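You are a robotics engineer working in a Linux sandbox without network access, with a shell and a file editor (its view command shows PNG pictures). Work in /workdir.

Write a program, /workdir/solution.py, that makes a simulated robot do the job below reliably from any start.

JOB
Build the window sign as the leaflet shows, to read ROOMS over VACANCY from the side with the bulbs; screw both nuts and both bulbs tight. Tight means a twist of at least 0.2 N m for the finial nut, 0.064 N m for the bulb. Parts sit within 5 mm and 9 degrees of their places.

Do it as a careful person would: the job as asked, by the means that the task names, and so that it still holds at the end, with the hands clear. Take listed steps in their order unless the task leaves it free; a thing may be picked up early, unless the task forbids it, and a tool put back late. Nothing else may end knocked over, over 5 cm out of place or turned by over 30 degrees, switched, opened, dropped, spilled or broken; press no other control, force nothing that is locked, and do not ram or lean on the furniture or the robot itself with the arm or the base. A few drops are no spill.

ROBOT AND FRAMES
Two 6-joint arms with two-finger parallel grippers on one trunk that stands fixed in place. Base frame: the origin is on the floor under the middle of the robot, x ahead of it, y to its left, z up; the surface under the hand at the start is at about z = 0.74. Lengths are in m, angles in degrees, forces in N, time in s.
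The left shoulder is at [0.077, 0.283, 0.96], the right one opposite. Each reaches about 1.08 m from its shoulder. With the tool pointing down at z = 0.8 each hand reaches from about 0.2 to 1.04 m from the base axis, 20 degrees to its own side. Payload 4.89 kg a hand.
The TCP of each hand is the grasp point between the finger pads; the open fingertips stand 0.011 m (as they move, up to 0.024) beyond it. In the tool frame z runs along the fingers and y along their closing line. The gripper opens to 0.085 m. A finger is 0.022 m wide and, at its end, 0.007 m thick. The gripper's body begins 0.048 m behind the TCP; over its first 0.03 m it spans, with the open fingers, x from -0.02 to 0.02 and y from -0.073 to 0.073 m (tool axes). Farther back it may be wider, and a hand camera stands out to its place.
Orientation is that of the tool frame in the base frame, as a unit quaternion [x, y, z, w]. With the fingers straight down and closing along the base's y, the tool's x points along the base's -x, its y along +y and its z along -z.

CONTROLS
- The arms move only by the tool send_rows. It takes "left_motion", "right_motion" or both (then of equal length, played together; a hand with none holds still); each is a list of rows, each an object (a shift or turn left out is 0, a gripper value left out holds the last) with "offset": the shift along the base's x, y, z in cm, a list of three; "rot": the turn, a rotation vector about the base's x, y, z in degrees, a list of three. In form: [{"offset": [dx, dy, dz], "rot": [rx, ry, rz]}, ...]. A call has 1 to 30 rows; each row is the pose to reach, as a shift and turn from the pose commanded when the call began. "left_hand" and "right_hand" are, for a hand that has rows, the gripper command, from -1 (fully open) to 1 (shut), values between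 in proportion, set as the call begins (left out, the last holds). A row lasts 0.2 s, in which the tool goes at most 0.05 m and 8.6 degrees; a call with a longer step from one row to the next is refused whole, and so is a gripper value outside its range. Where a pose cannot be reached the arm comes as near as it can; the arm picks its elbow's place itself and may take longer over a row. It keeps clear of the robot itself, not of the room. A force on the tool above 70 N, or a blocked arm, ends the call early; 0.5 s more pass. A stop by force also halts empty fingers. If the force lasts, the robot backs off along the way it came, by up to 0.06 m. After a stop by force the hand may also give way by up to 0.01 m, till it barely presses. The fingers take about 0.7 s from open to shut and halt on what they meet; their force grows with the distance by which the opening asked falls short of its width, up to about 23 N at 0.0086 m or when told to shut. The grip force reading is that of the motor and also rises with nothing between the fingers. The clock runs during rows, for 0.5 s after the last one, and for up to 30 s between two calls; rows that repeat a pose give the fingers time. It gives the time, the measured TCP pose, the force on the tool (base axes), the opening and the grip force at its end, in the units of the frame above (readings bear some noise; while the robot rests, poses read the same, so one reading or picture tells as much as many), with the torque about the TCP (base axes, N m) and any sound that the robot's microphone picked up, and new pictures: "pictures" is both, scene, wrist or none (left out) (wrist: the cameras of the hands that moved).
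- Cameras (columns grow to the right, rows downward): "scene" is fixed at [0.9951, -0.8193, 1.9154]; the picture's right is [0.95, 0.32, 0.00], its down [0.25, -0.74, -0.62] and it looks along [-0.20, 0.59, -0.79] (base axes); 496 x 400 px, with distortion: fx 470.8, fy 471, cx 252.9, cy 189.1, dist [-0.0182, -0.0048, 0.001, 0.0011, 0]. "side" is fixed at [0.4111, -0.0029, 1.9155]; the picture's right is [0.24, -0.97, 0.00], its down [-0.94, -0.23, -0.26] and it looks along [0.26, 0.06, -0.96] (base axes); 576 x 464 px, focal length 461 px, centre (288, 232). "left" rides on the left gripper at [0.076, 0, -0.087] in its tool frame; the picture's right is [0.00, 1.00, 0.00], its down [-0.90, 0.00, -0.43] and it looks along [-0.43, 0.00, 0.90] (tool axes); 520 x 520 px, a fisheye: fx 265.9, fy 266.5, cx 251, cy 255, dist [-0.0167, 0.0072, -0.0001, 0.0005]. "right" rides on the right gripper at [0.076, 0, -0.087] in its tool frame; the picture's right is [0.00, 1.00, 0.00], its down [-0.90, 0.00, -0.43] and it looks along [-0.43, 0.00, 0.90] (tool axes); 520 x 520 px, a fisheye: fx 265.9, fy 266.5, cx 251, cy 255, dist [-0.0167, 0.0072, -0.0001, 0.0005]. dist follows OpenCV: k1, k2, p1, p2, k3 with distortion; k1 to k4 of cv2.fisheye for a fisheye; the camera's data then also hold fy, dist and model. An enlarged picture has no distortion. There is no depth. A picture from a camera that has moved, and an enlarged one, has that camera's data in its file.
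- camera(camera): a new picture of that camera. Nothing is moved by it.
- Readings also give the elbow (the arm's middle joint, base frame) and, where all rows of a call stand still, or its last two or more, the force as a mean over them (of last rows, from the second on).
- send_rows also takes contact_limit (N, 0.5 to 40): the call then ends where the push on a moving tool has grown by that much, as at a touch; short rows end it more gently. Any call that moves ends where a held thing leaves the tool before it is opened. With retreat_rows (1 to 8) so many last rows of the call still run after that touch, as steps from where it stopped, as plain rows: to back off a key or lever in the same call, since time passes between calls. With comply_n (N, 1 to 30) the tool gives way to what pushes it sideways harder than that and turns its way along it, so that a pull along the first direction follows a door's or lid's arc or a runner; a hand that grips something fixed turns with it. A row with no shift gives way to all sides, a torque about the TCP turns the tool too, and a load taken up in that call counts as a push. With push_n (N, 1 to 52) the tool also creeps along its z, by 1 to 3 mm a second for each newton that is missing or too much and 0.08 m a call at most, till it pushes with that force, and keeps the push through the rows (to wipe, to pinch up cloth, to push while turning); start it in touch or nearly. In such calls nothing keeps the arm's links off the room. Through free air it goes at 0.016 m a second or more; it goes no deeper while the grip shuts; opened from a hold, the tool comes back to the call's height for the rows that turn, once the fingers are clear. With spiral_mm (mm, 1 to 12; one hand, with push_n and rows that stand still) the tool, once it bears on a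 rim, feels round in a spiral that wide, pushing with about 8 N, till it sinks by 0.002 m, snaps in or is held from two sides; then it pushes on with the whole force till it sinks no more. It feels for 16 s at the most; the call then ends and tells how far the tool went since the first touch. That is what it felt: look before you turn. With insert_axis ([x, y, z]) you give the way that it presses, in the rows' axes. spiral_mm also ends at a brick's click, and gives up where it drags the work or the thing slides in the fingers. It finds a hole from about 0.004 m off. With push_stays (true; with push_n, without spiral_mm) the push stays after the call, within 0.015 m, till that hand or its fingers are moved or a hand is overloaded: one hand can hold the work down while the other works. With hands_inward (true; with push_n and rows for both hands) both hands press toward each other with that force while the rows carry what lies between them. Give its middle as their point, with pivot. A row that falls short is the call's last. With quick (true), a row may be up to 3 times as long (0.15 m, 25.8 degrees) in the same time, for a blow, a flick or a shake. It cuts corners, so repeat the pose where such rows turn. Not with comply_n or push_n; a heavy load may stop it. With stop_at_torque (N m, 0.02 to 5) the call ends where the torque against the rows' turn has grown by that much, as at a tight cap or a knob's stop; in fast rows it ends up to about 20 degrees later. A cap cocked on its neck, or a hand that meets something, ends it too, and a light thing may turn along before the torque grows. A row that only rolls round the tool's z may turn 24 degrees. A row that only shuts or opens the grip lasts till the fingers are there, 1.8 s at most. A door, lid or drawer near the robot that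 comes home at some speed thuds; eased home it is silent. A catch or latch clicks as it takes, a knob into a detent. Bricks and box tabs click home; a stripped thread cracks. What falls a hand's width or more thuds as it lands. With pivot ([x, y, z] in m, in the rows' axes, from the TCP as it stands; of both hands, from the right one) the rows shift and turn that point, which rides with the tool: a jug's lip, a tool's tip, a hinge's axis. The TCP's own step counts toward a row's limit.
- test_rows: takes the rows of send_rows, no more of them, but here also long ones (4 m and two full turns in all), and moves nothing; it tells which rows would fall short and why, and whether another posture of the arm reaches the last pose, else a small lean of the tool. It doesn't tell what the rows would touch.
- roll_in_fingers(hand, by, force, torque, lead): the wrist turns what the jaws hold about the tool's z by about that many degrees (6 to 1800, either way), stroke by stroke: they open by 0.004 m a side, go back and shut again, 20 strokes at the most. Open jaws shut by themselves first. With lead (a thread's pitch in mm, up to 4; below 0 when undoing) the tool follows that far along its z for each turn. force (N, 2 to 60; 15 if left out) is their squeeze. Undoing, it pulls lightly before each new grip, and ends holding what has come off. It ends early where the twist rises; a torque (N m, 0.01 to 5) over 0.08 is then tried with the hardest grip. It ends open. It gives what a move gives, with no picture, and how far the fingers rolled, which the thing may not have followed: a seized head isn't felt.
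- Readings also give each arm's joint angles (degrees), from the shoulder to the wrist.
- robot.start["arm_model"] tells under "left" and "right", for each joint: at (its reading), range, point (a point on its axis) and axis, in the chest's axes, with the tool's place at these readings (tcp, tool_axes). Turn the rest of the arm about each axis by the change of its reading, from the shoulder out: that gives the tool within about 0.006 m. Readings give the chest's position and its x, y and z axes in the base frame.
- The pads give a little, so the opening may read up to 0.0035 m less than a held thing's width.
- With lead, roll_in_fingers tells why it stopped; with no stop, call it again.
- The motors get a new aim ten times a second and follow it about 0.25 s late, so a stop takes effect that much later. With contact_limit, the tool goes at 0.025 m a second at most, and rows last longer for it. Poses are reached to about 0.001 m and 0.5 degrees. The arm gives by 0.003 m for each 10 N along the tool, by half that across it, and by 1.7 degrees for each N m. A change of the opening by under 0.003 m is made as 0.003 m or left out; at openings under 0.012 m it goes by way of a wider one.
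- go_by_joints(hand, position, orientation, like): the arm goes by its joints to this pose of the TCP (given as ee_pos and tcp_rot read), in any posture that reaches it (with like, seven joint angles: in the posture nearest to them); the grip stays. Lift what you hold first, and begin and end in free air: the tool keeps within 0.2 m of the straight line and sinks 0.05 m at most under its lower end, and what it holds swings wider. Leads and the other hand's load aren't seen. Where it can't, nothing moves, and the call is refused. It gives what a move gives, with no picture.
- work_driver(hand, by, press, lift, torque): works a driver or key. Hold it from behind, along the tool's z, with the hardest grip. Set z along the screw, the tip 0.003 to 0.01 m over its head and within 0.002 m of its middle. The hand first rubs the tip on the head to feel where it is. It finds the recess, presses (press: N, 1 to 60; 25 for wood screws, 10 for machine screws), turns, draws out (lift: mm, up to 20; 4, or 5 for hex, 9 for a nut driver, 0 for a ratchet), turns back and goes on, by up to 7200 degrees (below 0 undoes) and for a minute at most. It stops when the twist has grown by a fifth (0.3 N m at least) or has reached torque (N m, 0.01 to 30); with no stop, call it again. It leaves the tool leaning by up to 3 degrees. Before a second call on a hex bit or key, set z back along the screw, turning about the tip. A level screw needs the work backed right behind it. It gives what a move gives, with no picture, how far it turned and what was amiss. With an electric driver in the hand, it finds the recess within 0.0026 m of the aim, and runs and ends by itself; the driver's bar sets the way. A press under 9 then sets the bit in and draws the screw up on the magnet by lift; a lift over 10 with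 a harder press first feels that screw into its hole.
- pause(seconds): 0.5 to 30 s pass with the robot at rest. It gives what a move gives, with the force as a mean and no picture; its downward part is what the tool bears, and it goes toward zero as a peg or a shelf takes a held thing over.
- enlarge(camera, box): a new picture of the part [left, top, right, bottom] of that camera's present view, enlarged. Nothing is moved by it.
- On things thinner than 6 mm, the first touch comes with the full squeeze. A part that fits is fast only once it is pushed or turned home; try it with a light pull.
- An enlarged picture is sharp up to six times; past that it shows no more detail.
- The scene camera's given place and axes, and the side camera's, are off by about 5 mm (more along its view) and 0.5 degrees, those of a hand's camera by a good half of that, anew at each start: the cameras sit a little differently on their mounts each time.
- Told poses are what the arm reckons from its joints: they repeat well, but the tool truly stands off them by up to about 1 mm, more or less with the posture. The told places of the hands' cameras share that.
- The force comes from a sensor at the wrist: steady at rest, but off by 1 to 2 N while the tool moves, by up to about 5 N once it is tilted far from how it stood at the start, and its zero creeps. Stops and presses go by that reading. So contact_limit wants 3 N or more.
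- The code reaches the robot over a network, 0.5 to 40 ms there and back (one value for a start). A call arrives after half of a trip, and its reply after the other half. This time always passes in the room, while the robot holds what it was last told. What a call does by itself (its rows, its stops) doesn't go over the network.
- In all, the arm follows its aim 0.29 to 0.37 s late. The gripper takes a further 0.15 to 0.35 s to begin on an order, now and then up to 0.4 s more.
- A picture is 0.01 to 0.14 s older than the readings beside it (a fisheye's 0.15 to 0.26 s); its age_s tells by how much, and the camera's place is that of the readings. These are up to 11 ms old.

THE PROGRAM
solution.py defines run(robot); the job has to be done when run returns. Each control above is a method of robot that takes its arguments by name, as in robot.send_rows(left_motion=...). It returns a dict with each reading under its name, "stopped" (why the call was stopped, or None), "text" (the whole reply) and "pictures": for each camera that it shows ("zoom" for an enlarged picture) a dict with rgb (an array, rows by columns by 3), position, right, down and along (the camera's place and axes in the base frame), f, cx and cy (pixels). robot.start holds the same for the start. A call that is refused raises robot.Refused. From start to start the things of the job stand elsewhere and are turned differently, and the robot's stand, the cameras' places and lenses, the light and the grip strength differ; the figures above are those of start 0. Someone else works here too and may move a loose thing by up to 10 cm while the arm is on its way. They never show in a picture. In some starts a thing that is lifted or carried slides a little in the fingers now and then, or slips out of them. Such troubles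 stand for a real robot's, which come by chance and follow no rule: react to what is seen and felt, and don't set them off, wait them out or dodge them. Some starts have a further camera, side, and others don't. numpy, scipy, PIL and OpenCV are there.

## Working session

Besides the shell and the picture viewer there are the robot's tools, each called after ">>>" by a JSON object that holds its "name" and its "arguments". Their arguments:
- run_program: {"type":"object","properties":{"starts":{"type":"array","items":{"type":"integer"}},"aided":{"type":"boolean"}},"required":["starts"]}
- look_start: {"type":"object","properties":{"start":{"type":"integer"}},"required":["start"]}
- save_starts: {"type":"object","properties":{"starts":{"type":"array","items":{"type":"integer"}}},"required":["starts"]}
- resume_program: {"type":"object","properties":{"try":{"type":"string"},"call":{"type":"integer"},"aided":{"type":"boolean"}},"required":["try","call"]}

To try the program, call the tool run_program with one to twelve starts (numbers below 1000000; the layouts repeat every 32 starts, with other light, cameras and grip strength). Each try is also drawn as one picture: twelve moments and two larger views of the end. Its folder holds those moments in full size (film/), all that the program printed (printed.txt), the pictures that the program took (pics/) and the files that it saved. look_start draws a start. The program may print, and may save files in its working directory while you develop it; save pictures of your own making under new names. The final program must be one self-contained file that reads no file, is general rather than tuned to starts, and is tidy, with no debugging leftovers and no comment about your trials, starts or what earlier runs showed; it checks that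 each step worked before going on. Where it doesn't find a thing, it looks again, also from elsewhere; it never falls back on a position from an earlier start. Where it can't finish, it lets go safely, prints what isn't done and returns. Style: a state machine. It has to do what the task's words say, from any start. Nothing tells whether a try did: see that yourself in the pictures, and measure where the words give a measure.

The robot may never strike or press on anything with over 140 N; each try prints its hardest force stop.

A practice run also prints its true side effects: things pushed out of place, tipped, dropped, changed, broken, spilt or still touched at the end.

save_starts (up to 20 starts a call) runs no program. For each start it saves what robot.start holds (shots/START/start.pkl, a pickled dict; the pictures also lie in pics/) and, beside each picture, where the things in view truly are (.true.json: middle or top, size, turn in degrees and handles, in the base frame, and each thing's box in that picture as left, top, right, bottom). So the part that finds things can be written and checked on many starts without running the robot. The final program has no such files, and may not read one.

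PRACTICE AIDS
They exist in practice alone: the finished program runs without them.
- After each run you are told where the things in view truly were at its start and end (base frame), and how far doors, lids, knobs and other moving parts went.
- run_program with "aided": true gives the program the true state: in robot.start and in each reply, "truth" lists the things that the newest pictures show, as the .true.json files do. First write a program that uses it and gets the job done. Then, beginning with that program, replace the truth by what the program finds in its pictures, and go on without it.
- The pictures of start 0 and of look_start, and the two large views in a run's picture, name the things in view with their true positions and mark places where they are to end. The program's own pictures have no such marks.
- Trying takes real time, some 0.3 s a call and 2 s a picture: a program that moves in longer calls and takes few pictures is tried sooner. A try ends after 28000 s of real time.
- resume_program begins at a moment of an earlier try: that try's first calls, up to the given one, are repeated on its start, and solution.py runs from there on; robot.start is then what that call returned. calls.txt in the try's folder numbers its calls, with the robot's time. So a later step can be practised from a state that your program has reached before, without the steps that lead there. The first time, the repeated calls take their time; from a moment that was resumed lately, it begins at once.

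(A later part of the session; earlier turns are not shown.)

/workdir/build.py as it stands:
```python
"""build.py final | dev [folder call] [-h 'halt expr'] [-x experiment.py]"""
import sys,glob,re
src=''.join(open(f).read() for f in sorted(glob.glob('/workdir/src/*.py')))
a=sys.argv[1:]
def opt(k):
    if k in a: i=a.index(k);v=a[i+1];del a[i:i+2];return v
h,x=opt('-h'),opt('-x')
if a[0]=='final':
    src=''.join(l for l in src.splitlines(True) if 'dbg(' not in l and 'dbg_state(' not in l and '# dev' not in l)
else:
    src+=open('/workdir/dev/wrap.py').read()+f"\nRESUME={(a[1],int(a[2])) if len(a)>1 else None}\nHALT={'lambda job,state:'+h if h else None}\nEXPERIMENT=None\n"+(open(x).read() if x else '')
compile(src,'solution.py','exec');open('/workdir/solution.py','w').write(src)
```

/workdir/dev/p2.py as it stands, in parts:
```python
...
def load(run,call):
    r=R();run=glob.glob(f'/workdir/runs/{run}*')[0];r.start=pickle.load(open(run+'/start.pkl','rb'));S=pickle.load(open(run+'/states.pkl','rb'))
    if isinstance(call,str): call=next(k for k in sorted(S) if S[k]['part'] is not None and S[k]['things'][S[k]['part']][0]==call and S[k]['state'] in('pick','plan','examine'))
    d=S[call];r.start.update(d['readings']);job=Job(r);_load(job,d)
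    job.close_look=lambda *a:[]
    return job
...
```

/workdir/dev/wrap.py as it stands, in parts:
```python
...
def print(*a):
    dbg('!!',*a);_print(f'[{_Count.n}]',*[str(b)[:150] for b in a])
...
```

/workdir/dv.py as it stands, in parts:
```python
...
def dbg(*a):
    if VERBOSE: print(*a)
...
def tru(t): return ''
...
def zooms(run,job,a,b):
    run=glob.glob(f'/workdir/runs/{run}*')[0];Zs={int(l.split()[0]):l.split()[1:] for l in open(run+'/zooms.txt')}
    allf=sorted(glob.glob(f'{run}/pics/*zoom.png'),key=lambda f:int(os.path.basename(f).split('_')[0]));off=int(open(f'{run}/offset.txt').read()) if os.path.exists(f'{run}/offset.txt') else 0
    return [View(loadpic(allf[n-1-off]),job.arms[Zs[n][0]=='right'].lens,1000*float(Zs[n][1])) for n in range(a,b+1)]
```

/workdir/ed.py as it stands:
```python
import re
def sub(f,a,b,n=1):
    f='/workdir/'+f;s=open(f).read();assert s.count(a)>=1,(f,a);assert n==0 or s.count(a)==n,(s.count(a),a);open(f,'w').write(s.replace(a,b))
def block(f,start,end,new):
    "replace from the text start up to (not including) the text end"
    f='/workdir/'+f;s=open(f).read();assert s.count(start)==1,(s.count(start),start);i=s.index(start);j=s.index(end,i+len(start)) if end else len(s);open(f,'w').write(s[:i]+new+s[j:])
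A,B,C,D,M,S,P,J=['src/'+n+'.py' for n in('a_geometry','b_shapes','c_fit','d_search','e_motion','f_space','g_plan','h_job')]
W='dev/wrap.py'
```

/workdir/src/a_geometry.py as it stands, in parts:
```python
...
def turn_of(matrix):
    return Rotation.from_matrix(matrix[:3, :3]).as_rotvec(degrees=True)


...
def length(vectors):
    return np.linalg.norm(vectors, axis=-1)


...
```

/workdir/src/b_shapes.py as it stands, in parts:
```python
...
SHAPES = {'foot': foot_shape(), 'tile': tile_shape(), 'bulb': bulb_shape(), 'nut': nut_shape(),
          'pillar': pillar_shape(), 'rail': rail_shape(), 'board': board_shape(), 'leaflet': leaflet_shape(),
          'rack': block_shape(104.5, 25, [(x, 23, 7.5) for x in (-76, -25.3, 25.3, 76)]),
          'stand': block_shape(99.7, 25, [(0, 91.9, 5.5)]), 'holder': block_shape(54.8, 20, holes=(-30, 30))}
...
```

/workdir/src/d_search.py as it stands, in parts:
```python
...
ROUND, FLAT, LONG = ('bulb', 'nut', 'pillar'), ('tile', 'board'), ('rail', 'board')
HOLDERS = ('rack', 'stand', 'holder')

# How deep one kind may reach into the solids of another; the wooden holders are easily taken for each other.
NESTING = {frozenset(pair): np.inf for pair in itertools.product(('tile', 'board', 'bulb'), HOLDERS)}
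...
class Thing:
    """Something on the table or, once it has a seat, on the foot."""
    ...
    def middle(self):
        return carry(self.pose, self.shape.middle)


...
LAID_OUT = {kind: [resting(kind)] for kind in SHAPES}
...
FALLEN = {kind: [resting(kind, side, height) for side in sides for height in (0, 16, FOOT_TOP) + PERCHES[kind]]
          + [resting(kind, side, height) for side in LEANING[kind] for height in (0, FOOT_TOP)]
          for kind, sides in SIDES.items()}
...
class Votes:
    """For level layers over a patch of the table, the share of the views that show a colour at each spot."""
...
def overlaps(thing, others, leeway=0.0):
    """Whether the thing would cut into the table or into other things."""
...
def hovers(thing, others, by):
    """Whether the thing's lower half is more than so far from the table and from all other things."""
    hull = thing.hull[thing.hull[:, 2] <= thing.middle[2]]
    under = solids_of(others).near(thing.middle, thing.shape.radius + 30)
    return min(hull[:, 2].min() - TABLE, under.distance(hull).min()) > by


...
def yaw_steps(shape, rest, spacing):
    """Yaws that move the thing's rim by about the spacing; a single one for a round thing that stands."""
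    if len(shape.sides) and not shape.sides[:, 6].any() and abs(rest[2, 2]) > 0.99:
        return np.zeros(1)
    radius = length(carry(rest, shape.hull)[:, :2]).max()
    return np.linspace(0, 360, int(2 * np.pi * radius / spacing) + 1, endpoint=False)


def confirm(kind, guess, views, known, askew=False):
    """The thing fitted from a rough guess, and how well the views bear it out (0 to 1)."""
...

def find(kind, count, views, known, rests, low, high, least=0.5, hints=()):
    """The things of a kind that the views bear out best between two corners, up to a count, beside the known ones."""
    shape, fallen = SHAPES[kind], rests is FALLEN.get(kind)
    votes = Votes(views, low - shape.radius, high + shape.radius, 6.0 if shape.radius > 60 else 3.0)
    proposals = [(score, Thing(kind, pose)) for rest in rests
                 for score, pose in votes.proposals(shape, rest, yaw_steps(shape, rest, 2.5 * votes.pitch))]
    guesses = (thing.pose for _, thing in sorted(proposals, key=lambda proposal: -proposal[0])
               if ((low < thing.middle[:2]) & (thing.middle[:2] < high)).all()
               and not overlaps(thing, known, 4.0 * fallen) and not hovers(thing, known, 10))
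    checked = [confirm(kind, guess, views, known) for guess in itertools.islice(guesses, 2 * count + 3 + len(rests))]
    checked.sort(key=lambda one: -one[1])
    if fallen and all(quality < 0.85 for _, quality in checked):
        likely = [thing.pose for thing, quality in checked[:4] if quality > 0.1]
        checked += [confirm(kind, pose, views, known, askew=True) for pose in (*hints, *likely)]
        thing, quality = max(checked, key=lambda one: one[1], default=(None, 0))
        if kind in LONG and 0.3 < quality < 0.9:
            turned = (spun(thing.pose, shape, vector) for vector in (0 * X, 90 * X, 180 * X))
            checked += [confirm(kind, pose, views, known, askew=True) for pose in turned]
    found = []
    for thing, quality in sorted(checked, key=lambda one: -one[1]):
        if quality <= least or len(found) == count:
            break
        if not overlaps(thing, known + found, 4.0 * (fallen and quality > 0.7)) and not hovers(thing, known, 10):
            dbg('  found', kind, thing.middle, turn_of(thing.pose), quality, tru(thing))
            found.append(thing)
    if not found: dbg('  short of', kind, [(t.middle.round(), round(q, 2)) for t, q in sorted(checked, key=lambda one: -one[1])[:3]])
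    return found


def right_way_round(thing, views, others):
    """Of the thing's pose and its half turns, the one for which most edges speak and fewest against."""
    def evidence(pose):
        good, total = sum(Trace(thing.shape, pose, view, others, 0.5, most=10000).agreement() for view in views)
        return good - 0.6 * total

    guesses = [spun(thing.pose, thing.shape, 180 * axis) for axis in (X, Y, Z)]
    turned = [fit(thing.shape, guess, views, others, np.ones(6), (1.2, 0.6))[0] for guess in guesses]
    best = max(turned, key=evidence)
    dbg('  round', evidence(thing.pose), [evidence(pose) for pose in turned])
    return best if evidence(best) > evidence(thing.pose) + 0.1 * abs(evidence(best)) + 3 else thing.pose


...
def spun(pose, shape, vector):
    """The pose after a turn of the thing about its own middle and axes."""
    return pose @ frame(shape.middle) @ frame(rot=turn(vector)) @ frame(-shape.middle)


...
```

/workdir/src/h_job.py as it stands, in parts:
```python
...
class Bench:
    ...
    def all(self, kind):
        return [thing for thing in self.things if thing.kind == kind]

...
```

```bash
cd /workdir && cp -r src keep/src_ctx9 && python - <<'EOF'
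from ed import *
block(D,'def find(kind','def right_way_round','''def borne_out(checked, count, known, least, leeway):
    """The best of the checked things, up to a count, that rest on something and have room beside the known ones."""
    found = []
    for thing, quality in sorted(checked, key=lambda one: -one[1]):
        if quality <= least or len(found) == count:
            break
        if not overlaps(thing, known + found, leeway * (quality > 0.7)) and not hovers(thing, known, 10):
            dbg('  found', thing.kind, thing.middle, turn_of(thing.pose), quality, tru(thing))
            found.append(thing)
    return found


def find(kind, count, views, known, rests, low, high, least=0.5, hints=()):
    """The things of a kind that the views bear out best between two corners, up to a count, beside the known ones."""
    shape, fallen = SHAPES[kind], rests is FALLEN.get(kind)
    votes = Votes(views, low - shape.radius, high + shape.radius, 6.0 if shape.radius > 60 else 3.0)
    proposals = [(score, Thing(kind, pose)) for rest in rests
                 for score, pose in votes.proposals(shape, rest, yaw_steps(shape, rest, 2.5 * votes.pitch))]
    guesses = (thing.pose for _, thing in sorted(proposals, key=lambda proposal: -proposal[0])
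               if ((low < thing.middle[:2]) & (thing.middle[:2] < high)).all()
               and length(thing.middle[:2]) < FARTHEST + shape.radius
               and not overlaps(thing, known, 4.0 * fallen) and not hovers(thing, known, 10))
    checked = [confirm(kind, guess, views, known) for guess in itertools.islice(guesses, 2 * count + 3 + len(rests))]
    checked.sort(key=lambda one: -one[1])
    if fallen and all(quality < 0.85 for _, quality in checked):
        likely = [thing.pose for thing, quality in checked[:4] if quality > 0.1]
        checked += [confirm(kind, pose, views, known, askew=True) for pose in (*hints, *likely)]
        thing, quality = max(checked, key=lambda one: one[1], default=(None, 0))
        if kind in LONG and 0.3 < quality < 0.9:
            turned = (spun(thing.pose, shape, vector) for vector in (0 * X, 90 * X, 180 * X))
            checked += [confirm(kind, pose, views, known, askew=True) for pose in turned]
    found = borne_out(checked, count, known, least, 4.0 * fallen)
    if not fallen and kind in FALLEN and len(found) < count:
        shaded = [confirm(kind, guess, views, known) for guess in itertools.islice(guesses, 30)]
        dbg('  shaded', kind, len(shaded))
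        found += borne_out(shaded, count - len(found), known + found, least + 0.1, 0.0)
    if not found: dbg('  short of', kind, [(t.middle.round(), round(q, 2)) for t, q in sorted(checked, key=lambda one: -one[1])[:3]])
    return found


''')
sub(D,"HOLDERS = ('rack', 'stand', 'holder')\n","HOLDERS = ('rack', 'stand', 'holder')\nFARTHEST = 1200.0  # from the robot's axis; no hand comes to a thing beyond it\n")
EOF
cat > dev/t9.py <<'EOF'
from p2 import *
import time
run='041_start16'
S=pickle.load(open(f'/workdir/runs/{run}/states.pkl','rb'));job=load(run,max(S))
views=zooms(run,job,1,16)
for t in job.things: print(t.kind,t.middle.round(),round(t.shape.radius),t.letter)
known=[t for t in job.things if t.kind not in('tile','pillar','nut','bulb')]
t0=time.time()
f=find('tile',8,views,known,LAID_OUT['tile'],*job.table)
print(time.time()-t0,[t.middle.round() for t in f])
EOF
python build.py dev && cd dev && python t9.py 2>&1 | cut -c1-200
```

```text
foot [ 723. -133.  803.] 221 None
leaflet [1005.  -35.  871.] 266 None
board [ 816. -509.  786.] 98 None
stand [ 817. -510.  748.] 103 None
rail [ 533. -122.  750.] 201 None
rack [568. 201. 748.] 108 None
rack [728. 201. 748.] 108 None
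holder [ 588. -547.  748.] 59 None
tile [728. 229. 778.] 38 None
tile [835. 162. 772.] 38 None
tile [795. 236. 772.] 38 None
tile [602. -69. 772.] 38 None
tile [659. 195. 772.] 38 None
tile [598.   2. 772.] 38 None
tile [826. -32. 772.] 38 None
pillar [ 644. -496.  773.] 37 None
pillar [ 678. -540.  773.] 37 None
nut [ 607. -306.  754.] 24 None
nut [ 905. -317.  754.] 24 None
bulb [ 556. -444.  753.] 30 None
bulb [ 548. -386.  753.] 30 None
tile [1158. -777.  777.] 38 None
10.411266326904297 [array([728., 229., 778.]), array([835., 162., 772.]), array([795., 236., 772.]), array([602., -69., 772.]), array([659., 195., 772.]), array([598.,   2., 772.]), array([826., -32.,
```

```bash
cd /workdir/dev && python t9.py 2>&1 | tail -1 | sed 's/array//g'; cd ..; sed -n 1,60p dev/wrap.py
```

```text
10.36899471282959 [([728., 229., 778.]), ([835., 162., 772.]), ([795., 236., 772.]), ([602., -69., 772.]), ([659., 195., 772.]), ([598.,   2., 772.]), ([826., -32., 772.]), ([ 477., -150.,  772.])]


# ---- dev wrapper
import pickle, time, traceback, os
np.set_printoptions(precision=2, suppress=True, linewidth=250)
_LOG=[];_T0=time.time()
def _fmt(a):
    if isinstance(a,(float,np.floating)): return f'{a:.2f}'
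    if isinstance(a,(tuple,list)): return '('+','.join(_fmt(b) for b in a)+')'
    if isinstance(a,np.ndarray): return _fmt(a.item()) if a.ndim==0 else '['+' '.join(f'{b:.2f}'.rstrip('0').rstrip('.') for b in a.ravel())+']'
    return str(a)
def dbg(*a):
    with open('log.txt','a') as f: f.write(' '.join(_fmt(b) for b in a)+'\n')
_print=print
def print(*a):
    dbg('!!',*a);_print(f'[{_Count.n}]',*[str(b)[:150] for b in a])
class _Count:
    n=0;pics=0
    def __init__(s,robot): s.__dict__['r']=robot
    def __getattr__(s,k):
        v=getattr(s.r,k)
        if k in('start','Refused'): return v
        def f(**kw):
            _Count.n+=1
            if k=='enlarge': _Count.pics+=1;open('zooms.txt','a').write(f"{_Count.pics} {kw['camera']} {_LAST.get(kw['camera']+'_gripper_width',0.085)}\n")
            r=v(**kw)
            if 'sound' in r.get('text','') or 'thud' in r.get('text',''): dbg('  SOUND',[l for l in r['text'].split('\n') if 'sound' in l or 'thud' in l])
            if r.get('truth'):
                tr=r['truth'];_TRUTH[:]=tr['things'] if isinstance(tr,dict) else tr
                for t in _TRUTH:
                    c=1000*np.array(t['centre']);old=_SEEN.setdefault(t['name'],[])
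                    if not any(length(c-o)<4 for o in old):
                        if _Count.n>60 and c[2]<790 and min(length(c-1000*np.array(_LAST.get(h+'_ee_pos',(0,0,0)))) for h in('left','right'))>75: dbg('  TRUE',_Count.n,t['name'],c,t['yaw'],t['tilt'])
                        old.append(c)
            _LAST.update({k:v for k,v in r.items() if k.endswith(('ee_pos','gripper_width'))})
            return r
        return f
_TRUTH=[];_SEEN={};_LAST={}
def dbg_view(tag,view,shape,pose,others):
    im=view.rgb.astype(np.uint8).copy();t=Trace(shape,pose,view,others,0.5)
    for p,o,f in zip(t.pixels,t.offset,t.found):
        q=np.round(p).astype(int);im[q[1]:q[1]+2,q[0]:q[0]+2]=(0,255,0) if abs(o)<t.slack and f>.3 else (255,0,255)
    cv2.imwrite(f'ov{_Count.pics:04d}{tag}.jpg',im[:,:,::-1],[1,80])
_NAMES={'foot':'foot','tile':'tile','bulb':'bulb','nut':'nut','pillar':'pillar','rail':'rail','board':'board'}
def tru(thing):
    try:
        c=[t for t in _TRUTH if _NAMES.get(thing.kind,thing.kind) in t['name']]
        if not c: return ''
        t=min(c,key=lambda t:length(1000*np.array(t['centre'])-thing.middle))
        return 'T'+_fmt((thing.middle-1000*np.array(t['centre'])).round(1))+f" {t['yaw']:.0f}/{t['tilt']}"
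    except Exception as e: return repr(e)
def _dump(job,state):
    ix=lambda t:job.things.index(t) if t in job.things else None
    sx=lambda s:job.seats.index(s) if s else None
    m=job.move
    return dict(state=state.__name__,pics=_Count.pics,things=[(t.kind,t.pose,t.letter,sx(t.seat),t.setbacks) for t in job.things],seats=[(ix(s.part),s.done) for s in job.seats],
      homes=[t.home for t in job.things],slid=[(a.slid,a.span,a.likeness) for a in job.arms],arms=[(a.lens.mount,a.lens.cast,a.aim,ix(a.load),a.grasp) for a in job.arms],arm=job.arms.index(job.arm),table=job.table,part=ix(job.part),seat=sx(job.seat),
      move=m and (m.cost,job.arms.index(m.arm),m.start,tuple(m.grip),m.goal),
      plain={k:v for k,v in job.__dict__.items() if k in('goal','surveys','attempts','setbacks','calibrated')},readings={k:v for k,v in job.arm.readings.items() if k not in('pictures',)})
def _load(job,d):
```

>>> {"name": "run_program", "arguments": {"starts": [16,17,18,19,20,21,22,23,24,25]}}

```text
start 16: the program ran to its end; ended at 1858 s after 738 calls; force stops 0; side effects: none; picture: runs/042_start16/film.png
truly, at the start (base frame, m): sign foot middle [0.723, -0.133, 0.803], turned -90.0 degrees; letter v tile middle [0.836, 0.163, 0.772], turned 102.0 degrees; letter a tile middle [0.795, 0.238, 0.772], turned -143.0 degrees; letter c tile middle [0.598, 0.003, 0.772], turned -135.0 degrees; letter a tile middle [0.602, -0.068, 0.772], turned 130.0 degrees; letter n tile middle [0.825, -0.031, 0.772], turned -107.0 degrees; letter c tile middle [0.66, 0.196, 0.772], turned 126.0 degrees; letter y tile middle [0.476, -0.149, 0.772], turned -68.0 degrees; top rail middle [0.533, -0.121, 0.75], turned -88.0 degrees; rooms board middle [0.816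, -0.508, 0.786], turned -63.0 degrees; pillar middle [0.678, -0.539, 0.773], turned -129.0 degrees; pillar middle [0.644, -0.495, 0.773], turned 150.0 degrees; finial nut middle [0.905, -0.316, 0.754], turned -44.0 degrees; bulb middle [0.563, -0.443, 0.752], turned 90.0 degrees; finial nut middle [0.608, -0.305, 0.754], turned -84.0 degrees; bulb middle [0.54, -0.384, 0.752], turned -87.0 degrees
truly, at the end (base frame, m): sign foot middle [0.722, -0.133, 0.803], turned -90.0 degrees; letter v tile middle [0.742, 0.003, 0.8], turned -90.0 degrees; letter a tile middle [0.741, -0.133, 0.8], turned -90.0 degrees; letter c tile middle [0.741, -0.088, 0.8], turned -90.0 degrees; letter a tile middle [0.742, -0.042, 0.8], turned -90.0 degrees; letter n tile middle [0.742, -0.178, 0.8], turned -90.0 degrees; letter c tile middle [0.742, -0.223, 0.8], turned -90.0 degrees; letter y tile middle [0.742, -0.267, 0.8], turned -90.0 degrees; top rail middle [0.743, -0.133, 0.844], turned -90.0 degrees; rooms board middle [0.743, -0.133, 0.883], turned -90.0 degrees; pillar middle [0.742, -0.315, 0.801], turned 174.0 degrees; pillar middle [0.742, 0.049, 0.801], turned -98.0 degrees; finial nut middle [0.743, 0.049, 0.868], turned -22.0 degrees; bulb middle [0.691, 0.049, 0.794], turned 141.0 degrees; finial nut middle [0.742, -0.315, 0.868], turned -103.0 degrees; bulb middle [0.69, -0.315, 0.794], turned -150.0 degrees
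[738] The sign is built.
real 1649 calls 738 pics 216

start 17: the program ran to its end; ended at 2056 s after 798 calls; force stops 0; side effects: none; picture: runs/042_start17/film.png
truly, at the start (base frame, m): sign foot middle [0.868, 0.06, 0.803], turned -90.0 degrees; letter v tile middle [1.001, 0.272, 0.772], turned 45.0 degrees; letter a tile middle [0.856, 0.561, 0.772], turned 14.0 degrees; letter c tile middle [0.787, 0.441, 0.772], turned -5.0 degrees; letter a tile middle [0.793, 0.344, 0.772], turned -27.0 degrees; letter n tile middle [1.037, 0.33, 0.772], turned 94.0 degrees; letter c tile middle [0.766, 0.187, 0.772], turned 86.0 degrees; letter y tile middle [0.627, 0.238, 0.772], turned 104.0 degrees; top rail middle [0.682, 0.042, 0.75], turned -90.0 degrees; rooms board middle [0.866, -0.31, 0.786], turned -79.0 degrees; pillar middle [0.71, -0.424, 0.773], turned -60.0 degrees; pillar middle [0.777, -0.228, 0.773], turned 7.0 degrees; finial nut middle [0.763, -0.426, 0.754], turned -80.0 degrees; bulb middle [0.764, -0.146, 0.752], turned 112.0 degrees; finial nut middle [0.714, -0.226, 0.754], turned 150.0 degrees; bulb middle [0.721, -0.288, 0.752], turned 89.0 degrees
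truly, at the end (base frame, m): sign foot middle [0.867, 0.06, 0.803], turned -90.0 degrees; letter v tile middle [0.887, 0.194, 0.8], turned -90.0 degrees; letter a tile middle [0.887, 0.06, 0.8], turned -90.0 degrees; letter c tile middle [0.887, -0.03, 0.8], turned -90.0 degrees; letter a tile middle [0.886, 0.15, 0.8], turned -90.0 degrees; letter n tile middle [0.886, 0.015, 0.8], turned -90.0 degrees; letter c tile middle [0.886, 0.105, 0.8], turned -90.0 degrees; letter y tile middle [0.886, -0.076, 0.8], turned -90.0 degrees; top rail middle [0.887, 0.06, 0.844], turned 90.0 degrees; rooms board middle [0.887, 0.06, 0.883], turned -90.0 degrees; pillar middle [0.887, -0.122, 0.801], turned 46.0 degrees; pillar middle [0.887, 0.242, 0.801], turned -12.0 degrees; finial nut middle [0.887, 0.242, 0.868], turned -71.0 degrees; bulb middle [0.835, 0.242, 0.794], turned -64.0 degrees; finial nut middle [0.887, -0.122, 0.868], turned 150.0 degrees; bulb middle [0.835, -0.122, 0.794], turned 131.0 degrees
[798] The sign is built.
real 1804 calls 798 pics 227

start 18: the program ran to its end; ended at 3976 s after 1228 calls; force stops 0; side effects: none; picture: runs/042_start18/film.png
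truly, at the start (base frame, m): sign foot middle [0.776, 0.065, 0.803], turned -86.0 degrees; letter v tile middle [0.842, 0.356, 0.772], turned -93.0 degrees; letter a tile middle [0.894, 0.573, 0.772], turned 76.0 degrees; letter c tile middle [0.852, 0.499, 0.772], turned -54.0 degrees; letter a tile middle [0.665, 0.354, 0.772], turned -96.0 degrees; letter n tile middle [0.51, 0.5, 0.772], turned -110.0 degrees; letter c tile middle [0.488, 0.343, 0.772], turned 41.0 degrees; letter y tile middle [0.653, 0.436, 0.772], turned 143.0 degrees; top rail middle [0.603, 0.034, 0.75], turned 75.0 degrees; rooms board middle [0.894, -0.272, 0.786], turned -81.0 degrees; pillar middle [0.738, -0.233, 0.773], turned -7.0 degrees; pillar middle [0.51, -0.436, 0.773], turned -135.0 degrees; finial nut middle [0.536, -0.218, 0.754], turned 153.0 degrees; bulb middle [0.484, -0.282, 0.752], turned 135.0 degrees; finial nut middle [0.614, -0.253, 0.754], turned 70.0 degrees; bulb middle [0.73, -0.288, 0.752], turned 109.0 degrees
truly, at the end (base frame, m): sign foot middle [0.775, 0.065, 0.803], turned -86.0 degrees; letter v tile middle [0.785, 0.2, 0.8], turned -86.0 degrees; letter a tile middle [0.788, 0.156, 0.8], turned -86.0 degrees; letter c tile middle [0.792, 0.111, 0.8], turned -86.0 degrees; letter a tile middle [0.795, 0.066, 0.8], turned -86.0 degrees; letter n tile middle [0.51, 0.5, 0.772], turned -110.0 degrees; letter c tile middle [0.8, -0.024, 0.8], turned -86.0 degrees; letter y tile middle [0.804, -0.068, 0.8], turned -86.0 degrees; top rail middle [0.603, 0.034, 0.75], turned 75.0 degrees; rooms board middle [0.894, -0.272, 0.786], turned -81.0 degrees; pillar middle [0.738, -0.233, 0.773], turned -7.0 degrees; pillar middle [0.51, -0.436, 0.773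], turned -135.0 degrees; finial nut middle [0.536, -0.218, 0.754], turned 153.0 degrees; bulb middle [0.731, 0.244, 0.794], turned -66.0 degrees; finial nut middle [0.614, -0.253, 0.754], turned 70.0 degrees; bulb middle [0.756, -0.119, 0.794], turned 129.0 degrees
[232] pick: the tile is not where it was
[438] pick: the fingers missed the tile
[471] pick: the fingers missed the tile
[508] pick: the fingers missed the tile
[541] pick: the fingers missed the tile
[560] examine: the tile is not where it was
[655] pick: the tile is not where it was
[682] examine: the tile is not where it was
[730] draw_out: the tile cannot be reached
[757] draw_out: the tile cannot be reached
[776] draw_out: the tile cannot be reached
[794] draw_out: the tile cannot be reached
[812] draw_out: the tile cannot be reached
[830] draw_out: the tile cannot be reached
[848] draw_out: the tile cannot be reached
[870] draw_out: the tile cannot be reached
[888] draw_out: the tile cannot be reached
[906] draw_out: the tile cannot be reached
[940] examine: the tile is not where it was
[985] examine: the tile is not where it was
[1048] draw_out: the tile cannot be reached
[1068] examine: the tile is not where it was
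[1118] pick: the tile is not where it was
[1158] pick: the tile is not where it was
[1196] examine: the tile is not where it was
[1227] examine: the tile is not where it was
[1227] Stopping: too many attempts failed
[1228] Not done: tile N, left pillar, right pillar, rail, left nut, right nut, board
real 3774 calls 1228 pics 468

start 19: the program ran to its end; ended at 2214 s after 892 calls; force stops 0; side effects: none; picture: runs/042_start19/film.png
truly, at the start (base frame, m): sign foot middle [0.818, -0.14, 0.803], turned -90.0 degrees; letter v tile middle [0.893, 0.353, 0.772], turned -106.0 degrees; letter a tile middle [0.605, -0.122, 0.772], turned 17.0 degrees; letter c tile middle [0.614, 0.15, 0.772], turned -98.0 degrees; letter a tile middle [0.973, 0.215, 0.772], turned -127.0 degrees; letter n tile middle [0.621, -0.066, 0.772], turned 157.0 degrees; letter c tile middle [0.913, -0.182, 0.772], turned 9.0 degrees; letter y tile middle [0.723, 0.115, 0.772], turned -67.0 degrees; top rail middle [0.705, -0.129, 0.75], turned 83.0 degrees; rooms board middle [0.868, -0.485, 0.786], turned -90.0 degrees; pillar middle [0.914, -0.237, 0.773], turned 20.0 degrees; pillar middle [1.033, -0.394, 0.773], turned -78.0 degrees; finial nut middle [0.725, -0.414, 0.754], turned -25.0 degrees; bulb middle [0.767, -0.486, 0.752], turned -56.0 degrees; finial nut middle [0.646, -0.419, 0.754], turned -87.0 degrees; bulb middle [0.66, -0.487, 0.752], turned -70.0 degrees
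truly, at the end (base frame, m): sign foot middle [0.816, -0.14, 0.803], turned -90.0 degrees; letter v tile middle [0.835, -0.004, 0.8], turned -90.0 degrees; letter a tile middle [0.835, -0.139, 0.8], turned -90.0 degrees; letter c tile middle [0.836, -0.094, 0.8], turned -90.0 degrees; letter a tile middle [0.835, -0.05, 0.8], turned -90.0 degrees; letter n tile middle [0.836, -0.184, 0.8], turned -90.0 degrees; letter c tile middle [0.836, -0.229, 0.8], turned -90.0 degrees; letter y tile middle [0.837, -0.274, 0.8], turned -90.0 degrees; top rail middle [0.837, -0.14, 0.844], turned 90.0 degrees; rooms board middle [0.836, -0.14, 0.883], turned -90.0 degrees; pillar middle [0.837, -0.322, 0.801], turned 92.0 degrees; pillar middle [0.836, 0.043, 0.801], turned 8.0 degrees; finial nut middle [0.836, 0.043, 0.868], turned -131.0 degrees; bulb middle [0.785, -0.322, 0.794], turned -77.0 degrees; finial nut middle [0.837, -0.321, 0.868], turned -77.0 degrees; bulb middle [0.784, 0.042, 0.794], turned -130.0 degrees
[575] pick: the nut is not where it was
[759] pick: stopped in row 3 (right hand): the held thing left the tool; the commanded pose is now the measured one
[783] pick: the hand fell short
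[892] The sign is built.
real 1880 calls 892 pics 266

start 20: the program ran to its end; ended at 2108 s after 850 calls; force stops 0; side effects: none; picture: runs/042_start20/film.png
truly, at the start (base frame, m): sign foot middle [0.87, -0.093, 0.803], turned -89.0 degrees; letter v tile middle [0.795, 0.167, 0.772], turned 123.0 degrees; letter a tile middle [1.015, 0.165, 0.772], turned -41.0 degrees; letter c tile middle [0.749, 0.042, 0.772], turned -140.0 degrees; letter a tile middle [1.003, 0.3, 0.772], turned 82.0 degrees; letter n tile middle [0.788, 0.384, 0.772], turned -91.0 degrees; letter c tile middle [0.668, 0.399, 0.772], turned 163.0 degrees; letter y tile middle [0.687, 0.442, 0.772], turned -175.0 degrees; top rail middle [0.753, -0.228, 0.75], turned -89.0 degrees; rooms board middle [0.959, -0.418, 0.786], turned -72.0 degrees; pillar middle [0.671, -0.151, 0.773], turned -107.0 degrees; pillar middle [0.985, -0.103, 0.773], turned 17.0 degrees; finial nut middle [0.702, -0.014, 0.754], turned 6.0 degrees; bulb middle [0.659, -0.398, 0.752], turned -64.0 degrees; finial nut middle [0.863, -0.406, 0.754], turned -50.0 degrees; bulb middle [0.837, -0.336, 0.752], turned -77.0 degrees
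truly, at the end (base frame, m): sign foot middle [0.87, -0.093, 0.803], turned -88.0 degrees; letter v tile middle [0.885, 0.043, 0.8], turned -88.0 degrees; letter a tile middle [0.889, -0.093, 0.8], turned -89.0 degrees; letter c tile middle [0.892, -0.182, 0.8], turned -89.0 degrees; letter a tile middle [0.886, -0.003, 0.8], turned -88.0 degrees; letter n tile middle [0.89, -0.137, 0.8], turned -89.0 degrees; letter c tile middle [0.888, -0.047, 0.8], turned -88.0 degrees; letter y tile middle [0.893, -0.228, 0.8], turned -88.0 degrees; top rail middle [0.889, -0.092, 0.844], turned 92.0 degrees; rooms board middle [0.889, -0.092, 0.883], turned -88.0 degrees; pillar middle [0.895, -0.274, 0.801], turned -39.0 degrees; pillar middle [0.885, 0.09, 0.801], turned 119.0 degrees; finial nut middle [0.894, -0.275, 0.868], turned -38.0 degrees; bulb middle [0.833, 0.088, 0.794], turned -129.0 degrees; finial nut middle [0.885, 0.089, 0.868], turned -104.0 degrees; bulb middle [0.843, -0.276, 0.794], turned -72.0 degrees
[850] The sign is built.
real 1766 calls 850 pics 242

start 21: the program ran to its end; ended at 1900 s after 768 calls; force stops 0; side effects: none; picture: runs/042_start21/film.png
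truly, at the start (base frame, m): sign foot middle [0.774, -0.047, 0.803], turned -90.0 degrees; letter v tile middle [0.616, 0.486, 0.772], turned -49.0 degrees; letter a tile middle [0.532, 0.186, 0.772], turned -87.0 degrees; letter c tile middle [0.67, 0.169, 0.772], turned -171.0 degrees; letter a tile middle [0.714, 0.313, 0.772], turned -123.0 degrees; letter n tile middle [0.867, 0.193, 0.772], turned -71.0 degrees; letter c tile middle [0.715, 0.406, 0.772], turned 12.0 degrees; letter y tile middle [0.655, -0.102, 0.772], turned -171.0 degrees; top rail middle [0.55, -0.066, 0.75], turned -88.0 degrees; rooms board middle [0.835, -0.413, 0.786], turned -99.0 degrees; pillar middle [0.552, -0.452, 0.773], turned 159.0 degrees; pillar middle [0.879, -0.206, 0.773], turned 16.0 degrees; finial nut middle [0.619, -0.352, 0.754], turned 11.0 degrees; bulb middle [0.721, -0.525, 0.752], turned -139.0 degrees; finial nut middle [0.725, -0.346, 0.754], turned 159.0 degrees; bulb middle [0.633, -0.244, 0.752], turned 132.0 degrees
truly, at the end (base frame, m): sign foot middle [0.774, -0.047, 0.803], turned -90.0 degrees; letter v tile middle [0.792, 0.088, 0.8], turned -90.0 degrees; letter a tile middle [0.793, 0.043, 0.8], turned -90.0 degrees; letter c tile middle [0.792, -0.001, 0.8], turned -89.0 degrees; letter a tile middle [0.793, -0.047, 0.8], turned -90.0 degrees; letter n tile middle [0.793, -0.092, 0.8], turned -89.0 degrees; letter c tile middle [0.793, -0.137, 0.8], turned -90.0 degrees; letter y tile middle [0.794, -0.181, 0.8], turned -90.0 degrees; top rail middle [0.793, -0.047, 0.844], turned -90.0 degrees; rooms board middle [0.793, -0.048, 0.883], turned -90.0 degrees; pillar middle [0.795, -0.229, 0.801], turned -96.0 degrees; pillar middle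 [0.793, 0.135, 0.801], turned -36.0 degrees; finial nut middle [0.794, -0.229, 0.868], turned -19.0 degrees; bulb middle [0.741, 0.135, 0.794], turned -119.0 degrees; finial nut middle [0.793, 0.135, 0.868], turned 46.0 degrees; bulb middle [0.742, -0.229, 0.794], turned 122.0 degrees
[555] pick: the nut is not where it was
[768] The sign is built.
real 1784 calls 768 pics 226

start 22: the program ran to its end; ended at 2036 s after 741 calls; force stops 0; side effects: none; picture: runs/042_start22/film.png
truly, at the start (base frame, m): sign foot middle [0.793, 0.051, 0.803], turned -86.0 degrees; letter v tile middle [0.976, 0.327, 0.772], turned -158.0 degrees; letter a tile middle [0.635, 0.112, 0.772], turned 66.0 degrees; letter c tile middle [0.688, 0.288, 0.772], turned -142.0 degrees; letter a tile middle [0.698, 0.409, 0.772], turned 166.0 degrees; letter n tile middle [0.902, 0.464, 0.772], turned 105.0 degrees; letter c tile middle [0.579, 0.152, 0.772], turned -85.0 degrees; letter y tile middle [0.58, 0.25, 0.772], turned -68.0 degrees; top rail middle [0.569, -0.098, 0.75], turned 89.0 degrees; rooms board middle [0.818, -0.285, 0.786], turned -90.0 degrees; pillar middle [0.745, -0.361, 0.773], turned 121.0 degrees; pillar middle [0.749, -0.202, 0.773], turned -75.0 degrees; finial nut middle [0.652, -0.055, 0.754], turned -35.0 degrees; bulb middle [0.652, -0.262, 0.752], turned -10.0 degrees; finial nut middle [0.626, -0.425, 0.754], turned -134.0 degrees; bulb middle [0.891, -0.192, 0.752], turned 127.0 degrees
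truly, at the end (base frame, m): sign foot middle [0.791, 0.051, 0.803], turned -86.0 degrees; letter v tile middle [0.801, 0.187, 0.8], turned -86.0 degrees; letter a tile middle [0.811, 0.052, 0.8], turned -86.0 degrees; letter c tile middle [0.807, 0.097, 0.8], turned -86.0 degrees; letter a tile middle [0.804, 0.142, 0.8], turned -86.0 degrees; letter n tile middle [0.813, 0.007, 0.8], turned -86.0 degrees; letter c tile middle [0.817, -0.037, 0.8], turned -86.0 degrees; letter y tile middle [0.82, -0.082, 0.8], turned -86.0 degrees; top rail middle [0.811, 0.052, 0.844], turned 94.0 degrees; rooms board middle [0.811, 0.052, 0.883], turned -86.0 degrees; pillar middle [0.824, -0.129, 0.801], turned -142.0 degrees; pillar middle [0.798, 0.233, 0.801], turned 129.0 degrees; finial nut middle [0.798, 0.234, 0.868], turned -38.0 degrees; bulb middle [0.746, 0.23, 0.794], turned -66.0 degrees; finial nut middle [0.824, -0.129, 0.868], turned -136.0 degrees; bulb middle [0.773, -0.133, 0.794], turned 128.0 degrees
[741] The sign is built.
real 1896 calls 741 pics 213

start 23: the program ran to its end; ended at 1982 s after 772 calls; force stops 0; side effects: none; picture: runs/042_start23/film.png
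truly, at the start (base frame, m): sign foot middle [0.887, -0.061, 0.803], turned -93.0 degrees; letter v tile middle [0.942, 0.244, 0.772], turned -90.0 degrees; letter a tile middle [0.735, 0.083, 0.772], turned 22.0 degrees; letter c tile middle [0.794, 0.1, 0.772], turned -84.0 degrees; letter a tile middle [0.634, 0.27, 0.772], turned -38.0 degrees; letter n tile middle [0.63, 0.384, 0.772], turned -152.0 degrees; letter c tile middle [0.622, 0.085, 0.772], turned -64.0 degrees; letter y tile middle [0.79, 0.244, 0.772], turned -125.0 degrees; top rail middle [0.674, -0.018, 0.75], turned -92.0 degrees; rooms board middle [0.976, -0.411, 0.786], turned -104.0 degrees; pillar middle [0.781, -0.078, 0.773], turned 151.0 degrees; pillar middle [1.044, -0.273, 0.773], turned -131.0 degrees; finial nut middle [0.807, -0.567, 0.754], turned 42.0 degrees; bulb middle [0.804, -0.358, 0.752], turned 129.0 degrees; finial nut middle [0.764, -0.285, 0.754], turned -139.0 degrees; bulb middle [0.726, -0.37, 0.752], turned 137.0 degrees
truly, at the end (base frame, m): sign foot middle [0.87, -0.056, 0.803], turned -91.0 degrees; letter v tile middle [0.892, 0.078, 0.8], turned -91.0 degrees; letter a tile middle [0.889, -0.057, 0.8], turned -91.0 degrees; letter c tile middle [0.89, -0.011, 0.8], turned -91.0 degrees; letter a tile middle [0.891, 0.034, 0.8], turned -91.0 degrees; letter n tile middle [0.888, -0.101, 0.8], turned -91.0 degrees; letter c tile middle [0.887, -0.146, 0.8], turned -91.0 degrees; letter y tile middle [0.886, -0.192, 0.8], turned -91.0 degrees; top rail middle [0.89, -0.056, 0.844], turned 88.0 degrees; rooms board middle [0.89, -0.055, 0.883], turned -92.0 degrees; pillar middle [0.885, -0.238, 0.801], turned -130.0 degrees; pillar middle [0.895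, 0.126, 0.801], turned 95.0 degrees; finial nut middle [0.894, 0.126, 0.868], turned -48.0 degrees; bulb middle [0.842, 0.127, 0.794], turned -120.0 degrees; finial nut middle [0.885, -0.238, 0.868], turned -157.0 degrees; bulb middle [0.833, -0.237, 0.794], turned 113.0 degrees
[143] pick: the bulb is not where it was
[772] The sign is built.
real 1848 calls 772 pics 223

start 24: the program ran to its end; ended at 2350 s after 905 calls; force stops 0; side effects: none; picture: runs/042_start24/film.png
truly, at the start (base frame, m): sign foot middle [0.818, 0.01, 0.803], turned -90.0 degrees; letter v tile middle [0.89, 0.312, 0.772], turned 133.0 degrees; letter a tile middle [0.594, 0.301, 0.772], turned -76.0 degrees; letter c tile middle [0.717, 0.424, 0.747], turned 174.0 degrees; letter a tile middle [0.952, 0.231, 0.772], turned -31.0 degrees; letter n tile middle [0.702, 0.222, 0.772], turned -170.0 degrees; letter c tile middle [0.583, 0.411, 0.772], turned 79.0 degrees; letter y tile middle [0.585, 0.176, 0.772], turned -12.0 degrees; top rail middle [0.636, -0.065, 0.75], turned 88.0 degrees; rooms board middle [0.805, -0.379, 0.786], turned -81.0 degrees; pillar middle [1.036, -0.274, 0.773], turned -114.0 degrees; pillar middle [0.716, -0.069, 0.773], turned -34.0 degrees; finial nut middle [0.929, -0.05, 0.754], turned -177.0 degrees; bulb middle [0.63, -0.326, 0.752], turned -9.0 degrees; finial nut middle [0.762, -0.232, 0.754], turned 36.0 degrees; bulb middle [0.68, -0.473, 0.752], turned 49.0 degrees
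truly, at the end (base frame, m): sign foot middle [0.818, 0.01, 0.803], turned -90.0 degrees; letter v tile middle [0.837, 0.145, 0.8], turned -90.0 degrees; letter a tile middle [0.838, 0.009, 0.8], turned -90.0 degrees; letter c tile middle [0.837, -0.08, 0.8], turned -90.0 degrees; letter a tile middle [0.837, 0.1, 0.8], turned -90.0 degrees; letter n tile middle [0.837, -0.035, 0.8], turned -90.0 degrees; letter c tile middle [0.837, 0.055, 0.8], turned -90.0 degrees; letter y tile middle [0.837, -0.126, 0.8], turned -90.0 degrees; top rail middle [0.837, 0.01, 0.844], turned -90.0 degrees; rooms board middle [0.837, 0.01, 0.883], turned -90.0 degrees; pillar middle [0.839, -0.172, 0.801], turned -65.0 degrees; pillar middle [0.837, 0.192, 0.801], turned -84.0 degrees; finial nut middle [0.838, 0.192, 0.868], turned 132.0 degrees; bulb middle [0.786, 0.192, 0.794], turned -85.0 degrees; finial nut middle [0.838, -0.172, 0.868], turned -48.0 degrees; bulb middle [0.786, -0.172, 0.794], turned 125.0 degrees
[375] insert: the tile cannot be made out in the fingers
[412] insert: the tile cannot be made out in the fingers
[445] insert: the tile cannot be made out in the fingers
[905] The sign is built.
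real 2130 calls 905 pics 261

start 25: the program ran to its end; ended at 2011 s after 812 calls; force stops 0; side effects: none; picture: runs/042_start25/film.png
truly, at the start (base frame, m): sign foot middle [0.679, 0.006, 0.803], turned 111.0 degrees; letter v tile middle [0.861, 0.396, 0.772], turned 148.0 degrees; letter a tile middle [0.458, 0.163, 0.772], turned -113.0 degrees; letter c tile middle [0.662, 0.451, 0.772], turned 6.0 degrees; letter a tile middle [0.491, 0.3, 0.772], turned -169.0 degrees; letter n tile middle [0.505, 0.454, 0.772], turned 136.0 degrees; letter c tile middle [0.813, 0.272, 0.772], turned -157.0 degrees; letter y tile middle [0.679, 0.539, 0.772], turned 162.0 degrees; top rail middle [0.519, 0.028, 0.75], turned -89.0 degrees; rooms board middle [0.894, -0.28, 0.786], turned -84.0 degrees; pillar middle [0.491, -0.209, 0.773], turned 80.0 degrees; pillar middle [0.697, -0.406, 0.773], turned -59.0 degrees; finial nut middle [0.465, -0.091, 0.754], turned -25.0 degrees; bulb middle [0.738, -0.29, 0.752], turned 43.0 degrees; finial nut middle [0.535, -0.313, 0.754], turned 159.0 degrees; bulb middle [0.601, -0.322, 0.752], turned -65.0 degrees
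truly, at the end (base frame, m): sign foot middle [0.678, 0.005, 0.803], turned 111.0 degrees; letter v tile middle [0.708, -0.128, 0.8], turned 111.0 degrees; letter a tile middle [0.692, -0.086, 0.8], turned 111.0 degrees; letter c tile middle [0.628, 0.083, 0.8], turned 111.0 degrees; letter a tile middle [0.66, -0.002, 0.8], turned 111.0 degrees; letter n tile middle [0.644, 0.041, 0.8], turned 111.0 degrees; letter c tile middle [0.676, -0.043, 0.8], turned 111.0 degrees; letter y tile middle [0.612, 0.124, 0.8], turned 111.0 degrees; top rail middle [0.659, -0.003, 0.844], turned -69.0 degrees; rooms board middle [0.659, -0.003, 0.883], turned 111.0 degrees; pillar middle [0.594, 0.168, 0.801], turned 61.0 degrees; pillar middle [0.724, -0.172, 0.801], turned -83.0 degrees; finial nut middle [0.594, 0.168, 0.868], turned -32.0 degrees; bulb middle [0.773, -0.153, 0.794], turned -35.0 degrees; finial nut middle [0.724, -0.172, 0.868], turned 128.0 degrees; bulb middle [0.642, 0.187, 0.794], turned -23.0 degrees
[498] pick: stopped in row 3 (left hand): the held thing left the tool; the commanded pose is now the measured one
[756] check_sign: the board does not sit any more
[812] The sign is built.
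real 1768 calls 812 pics 249
```

```bash
cd /workdir && cat lg.py && grep -n "found tile\|shaded\|short of\|!!\|gone" runs/042_start18/log.txt | cut -c1-170 | head -70
```

```text
# lg.py RUN a b [regex to drop] : log lines between calls
import sys,re,glob
run=glob.glob(f'/workdir/runs/{sys.argv[1]}*')[0];a,b=int(sys.argv[2]),int(sys.argv[3]);drop=sys.argv[4] if len(sys.argv)>4 else 'square|vantage';n=0
for l in open(run+'/log.txt'):
    if l[0]=='@':
        n=int(l.split()[0][1:]);l=' '.join(w for w in l.split() if not re.match(r'[tr]\d',w))
    if a<=n<=b and not re.search(drop,l): print(l.rstrip()[:170])
14:  found tile [842.52 355.01 771.97] [-0 -0 87.1] 0.96 
15:  found tile [665.31 352.4 771.96] [-0 0 84.33] 0.96 
16:  found tile [727.86 428.63 778.02] [0 -0 -89.61] 0.94 
17:  found tile [487.62 342.27 771.95] [0 0 40.39] 0.92 
18:  found tile [892.5 571.59 771.98] [0 -0 -103.58] 0.91 
19:  found tile [852.46 497.92 771.97] [-0 -0 125.92] 0.91 
20:  found tile [653.05 434.33 772] [0 -0 -37.25] 0.85 
21:  shaded tile 30
28:  found tile [927.72 193.27 875.01] [-3 -20.38 97.97] 0.60 
29:  found tile [910.05 100.62 837.99] [90 -0.21 -0.21] 0.59 
30:  found tile [1076.47 -45.29 746] [89.11 14.85 14.85] 0.47 
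31:  short of tile (([923 155 862],0.46),([892 147 775],0.45),([889 156 783],0.42))
32:  found tile [913.25 90.89 828.73] [87.5 20.29 -15.28] 0.57 
108:  found tile [913.41 92.84 822.1] [90.09 4.06 1.48] 0.62 
111:  found tile [914.18 88.69 827.99] [87.99 22.03 -16.46] 0.55 
117:!! pick: the tile is not where it was
119:  gone ()
279:  found tile [913.56 90.45 824.26] [94.69 4.51 0.95] 0.60 
282:  found tile [913.45 91.02 822.28] [89.77 3.9 1.48] 0.67 
289:!! pick: the fingers missed the tile
291:  gone ()
295:  found tile [913.34 92.66 822.03] [89.93 3.94 1.53] 0.57 
298:  found tile [913.32 92.81 822.19] [89.97 3.5 1.92] 0.66 
305:!! pick: the fingers missed the tile
307:  gone ()
316:  found tile [913.05 92.94 822.89] [89.63 5.01 0.34] 0.65 
319:  found tile [913.31 91.01 820.9] [89.57 -13.09 18.43] 0.55 
326:!! pick: the fingers missed the tile
328:  gone ()
332:  found tile [913.34 91.28 819.45] [94.87 -16.03 18.97] 0.56 
335:  found tile [913.86 90.86 820.19] [89.39 -15.23 20.62] 0.56 
342:!! pick: the fingers missed the tile
344:  gone ()
348:  short of tile (([914 91 820],0.66),([894 112 767],0.61),([916 93 838],0.48))
349:!! examine: the tile is not where it was
351:  gone ()
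352:  shaded tile 30
353:  short of tile (([925 -209 772],0.30),([919 -185 778],0.23),([1110 -70 772],0.00))
354:  found tile [886.74 160.72 776] [69.02 69.45 -69.02] 0.42 
355:  found tile [903.82 267.88 838.01] [90 0.85 0.85] 0.37 
356:  short of tile (([891 139 742],0.56),([901 153 772],0.50),([922 139 848],0.50))
357:  short of tile (([918 272 866],0.48),([916 305 880],0.44),([910 268 827],0.44))
360:  shaded tile 30
361:  short of tile (([510 499 772],0.35),([510 499 778],0.24),([1074 408 778],0.12))
362:  found tile [910.17 110.16 838.01] [90 -0.22 -0.22] 0.59 
363:  found tile [919.06 -24.86 838.01] [89.99 -1.64 -1.64] 0.45 
364:  found tile [931.54 -93.6 864] [-0 -0 176.28] 0.35 
365:  found tile [912.51 108.22 829.19] [87.79 21.97 -16.52] 0.57 
370:  found tile [912.35 104.24 822.75] [89.72 4.7 0.68] 0.65 
373:  found tile [913.84 92.73 829.22] [87.43 23.1 -17.76] 0.55 
379:!! pick: the tile is not where it was
381:  gone ()
385:  found tile [914 90.24 831.34] [86.9 25.72 -20.42] 0.59 
388:  short of tile (([914 91 823],0.57),([906 136 804],0.39),([907 127 803],0.39))
389:!! examine: the tile is not where it was
391:  gone ()
392:  shaded tile 30
393:  short of tile (([1092 -137 772],0.00),([1107 103 778],0.00),([1015 -159 772],0.00))
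394:  found tile [903.91 258.19 838.01] [90 0.87 0.87] 0.38 
395:  found tile [918.39 274.88 865.54] [18.54 18.88 -82.51] 0.51 
398:  gone ((tile,[918 275 866]))
399:  shaded tile 30
400:  short of tile (([1096 339 772],0.02),([1092 339 778],0.01),([1095 339 778],0.01))
401:  found tile [1040.59 308.52 746] [89.96 2.95 2.95] 0.78 
402:  found tile [799.5 55.36 852] [-71.83 67.6 71.83] 0.67 
403:  found tile [792.98 111.52 864] [0 0 87.92] 0.42 
404:  found tile [1045.85 309.62 749.45] [66.88 0.33 4.52] 0.72 
410:  found tile [1042.69 309.12 747.66] [87.02 3.02 2.06] 0.81 
415:!! draw_out: the tile cannot be reached
417:  gone ()
```

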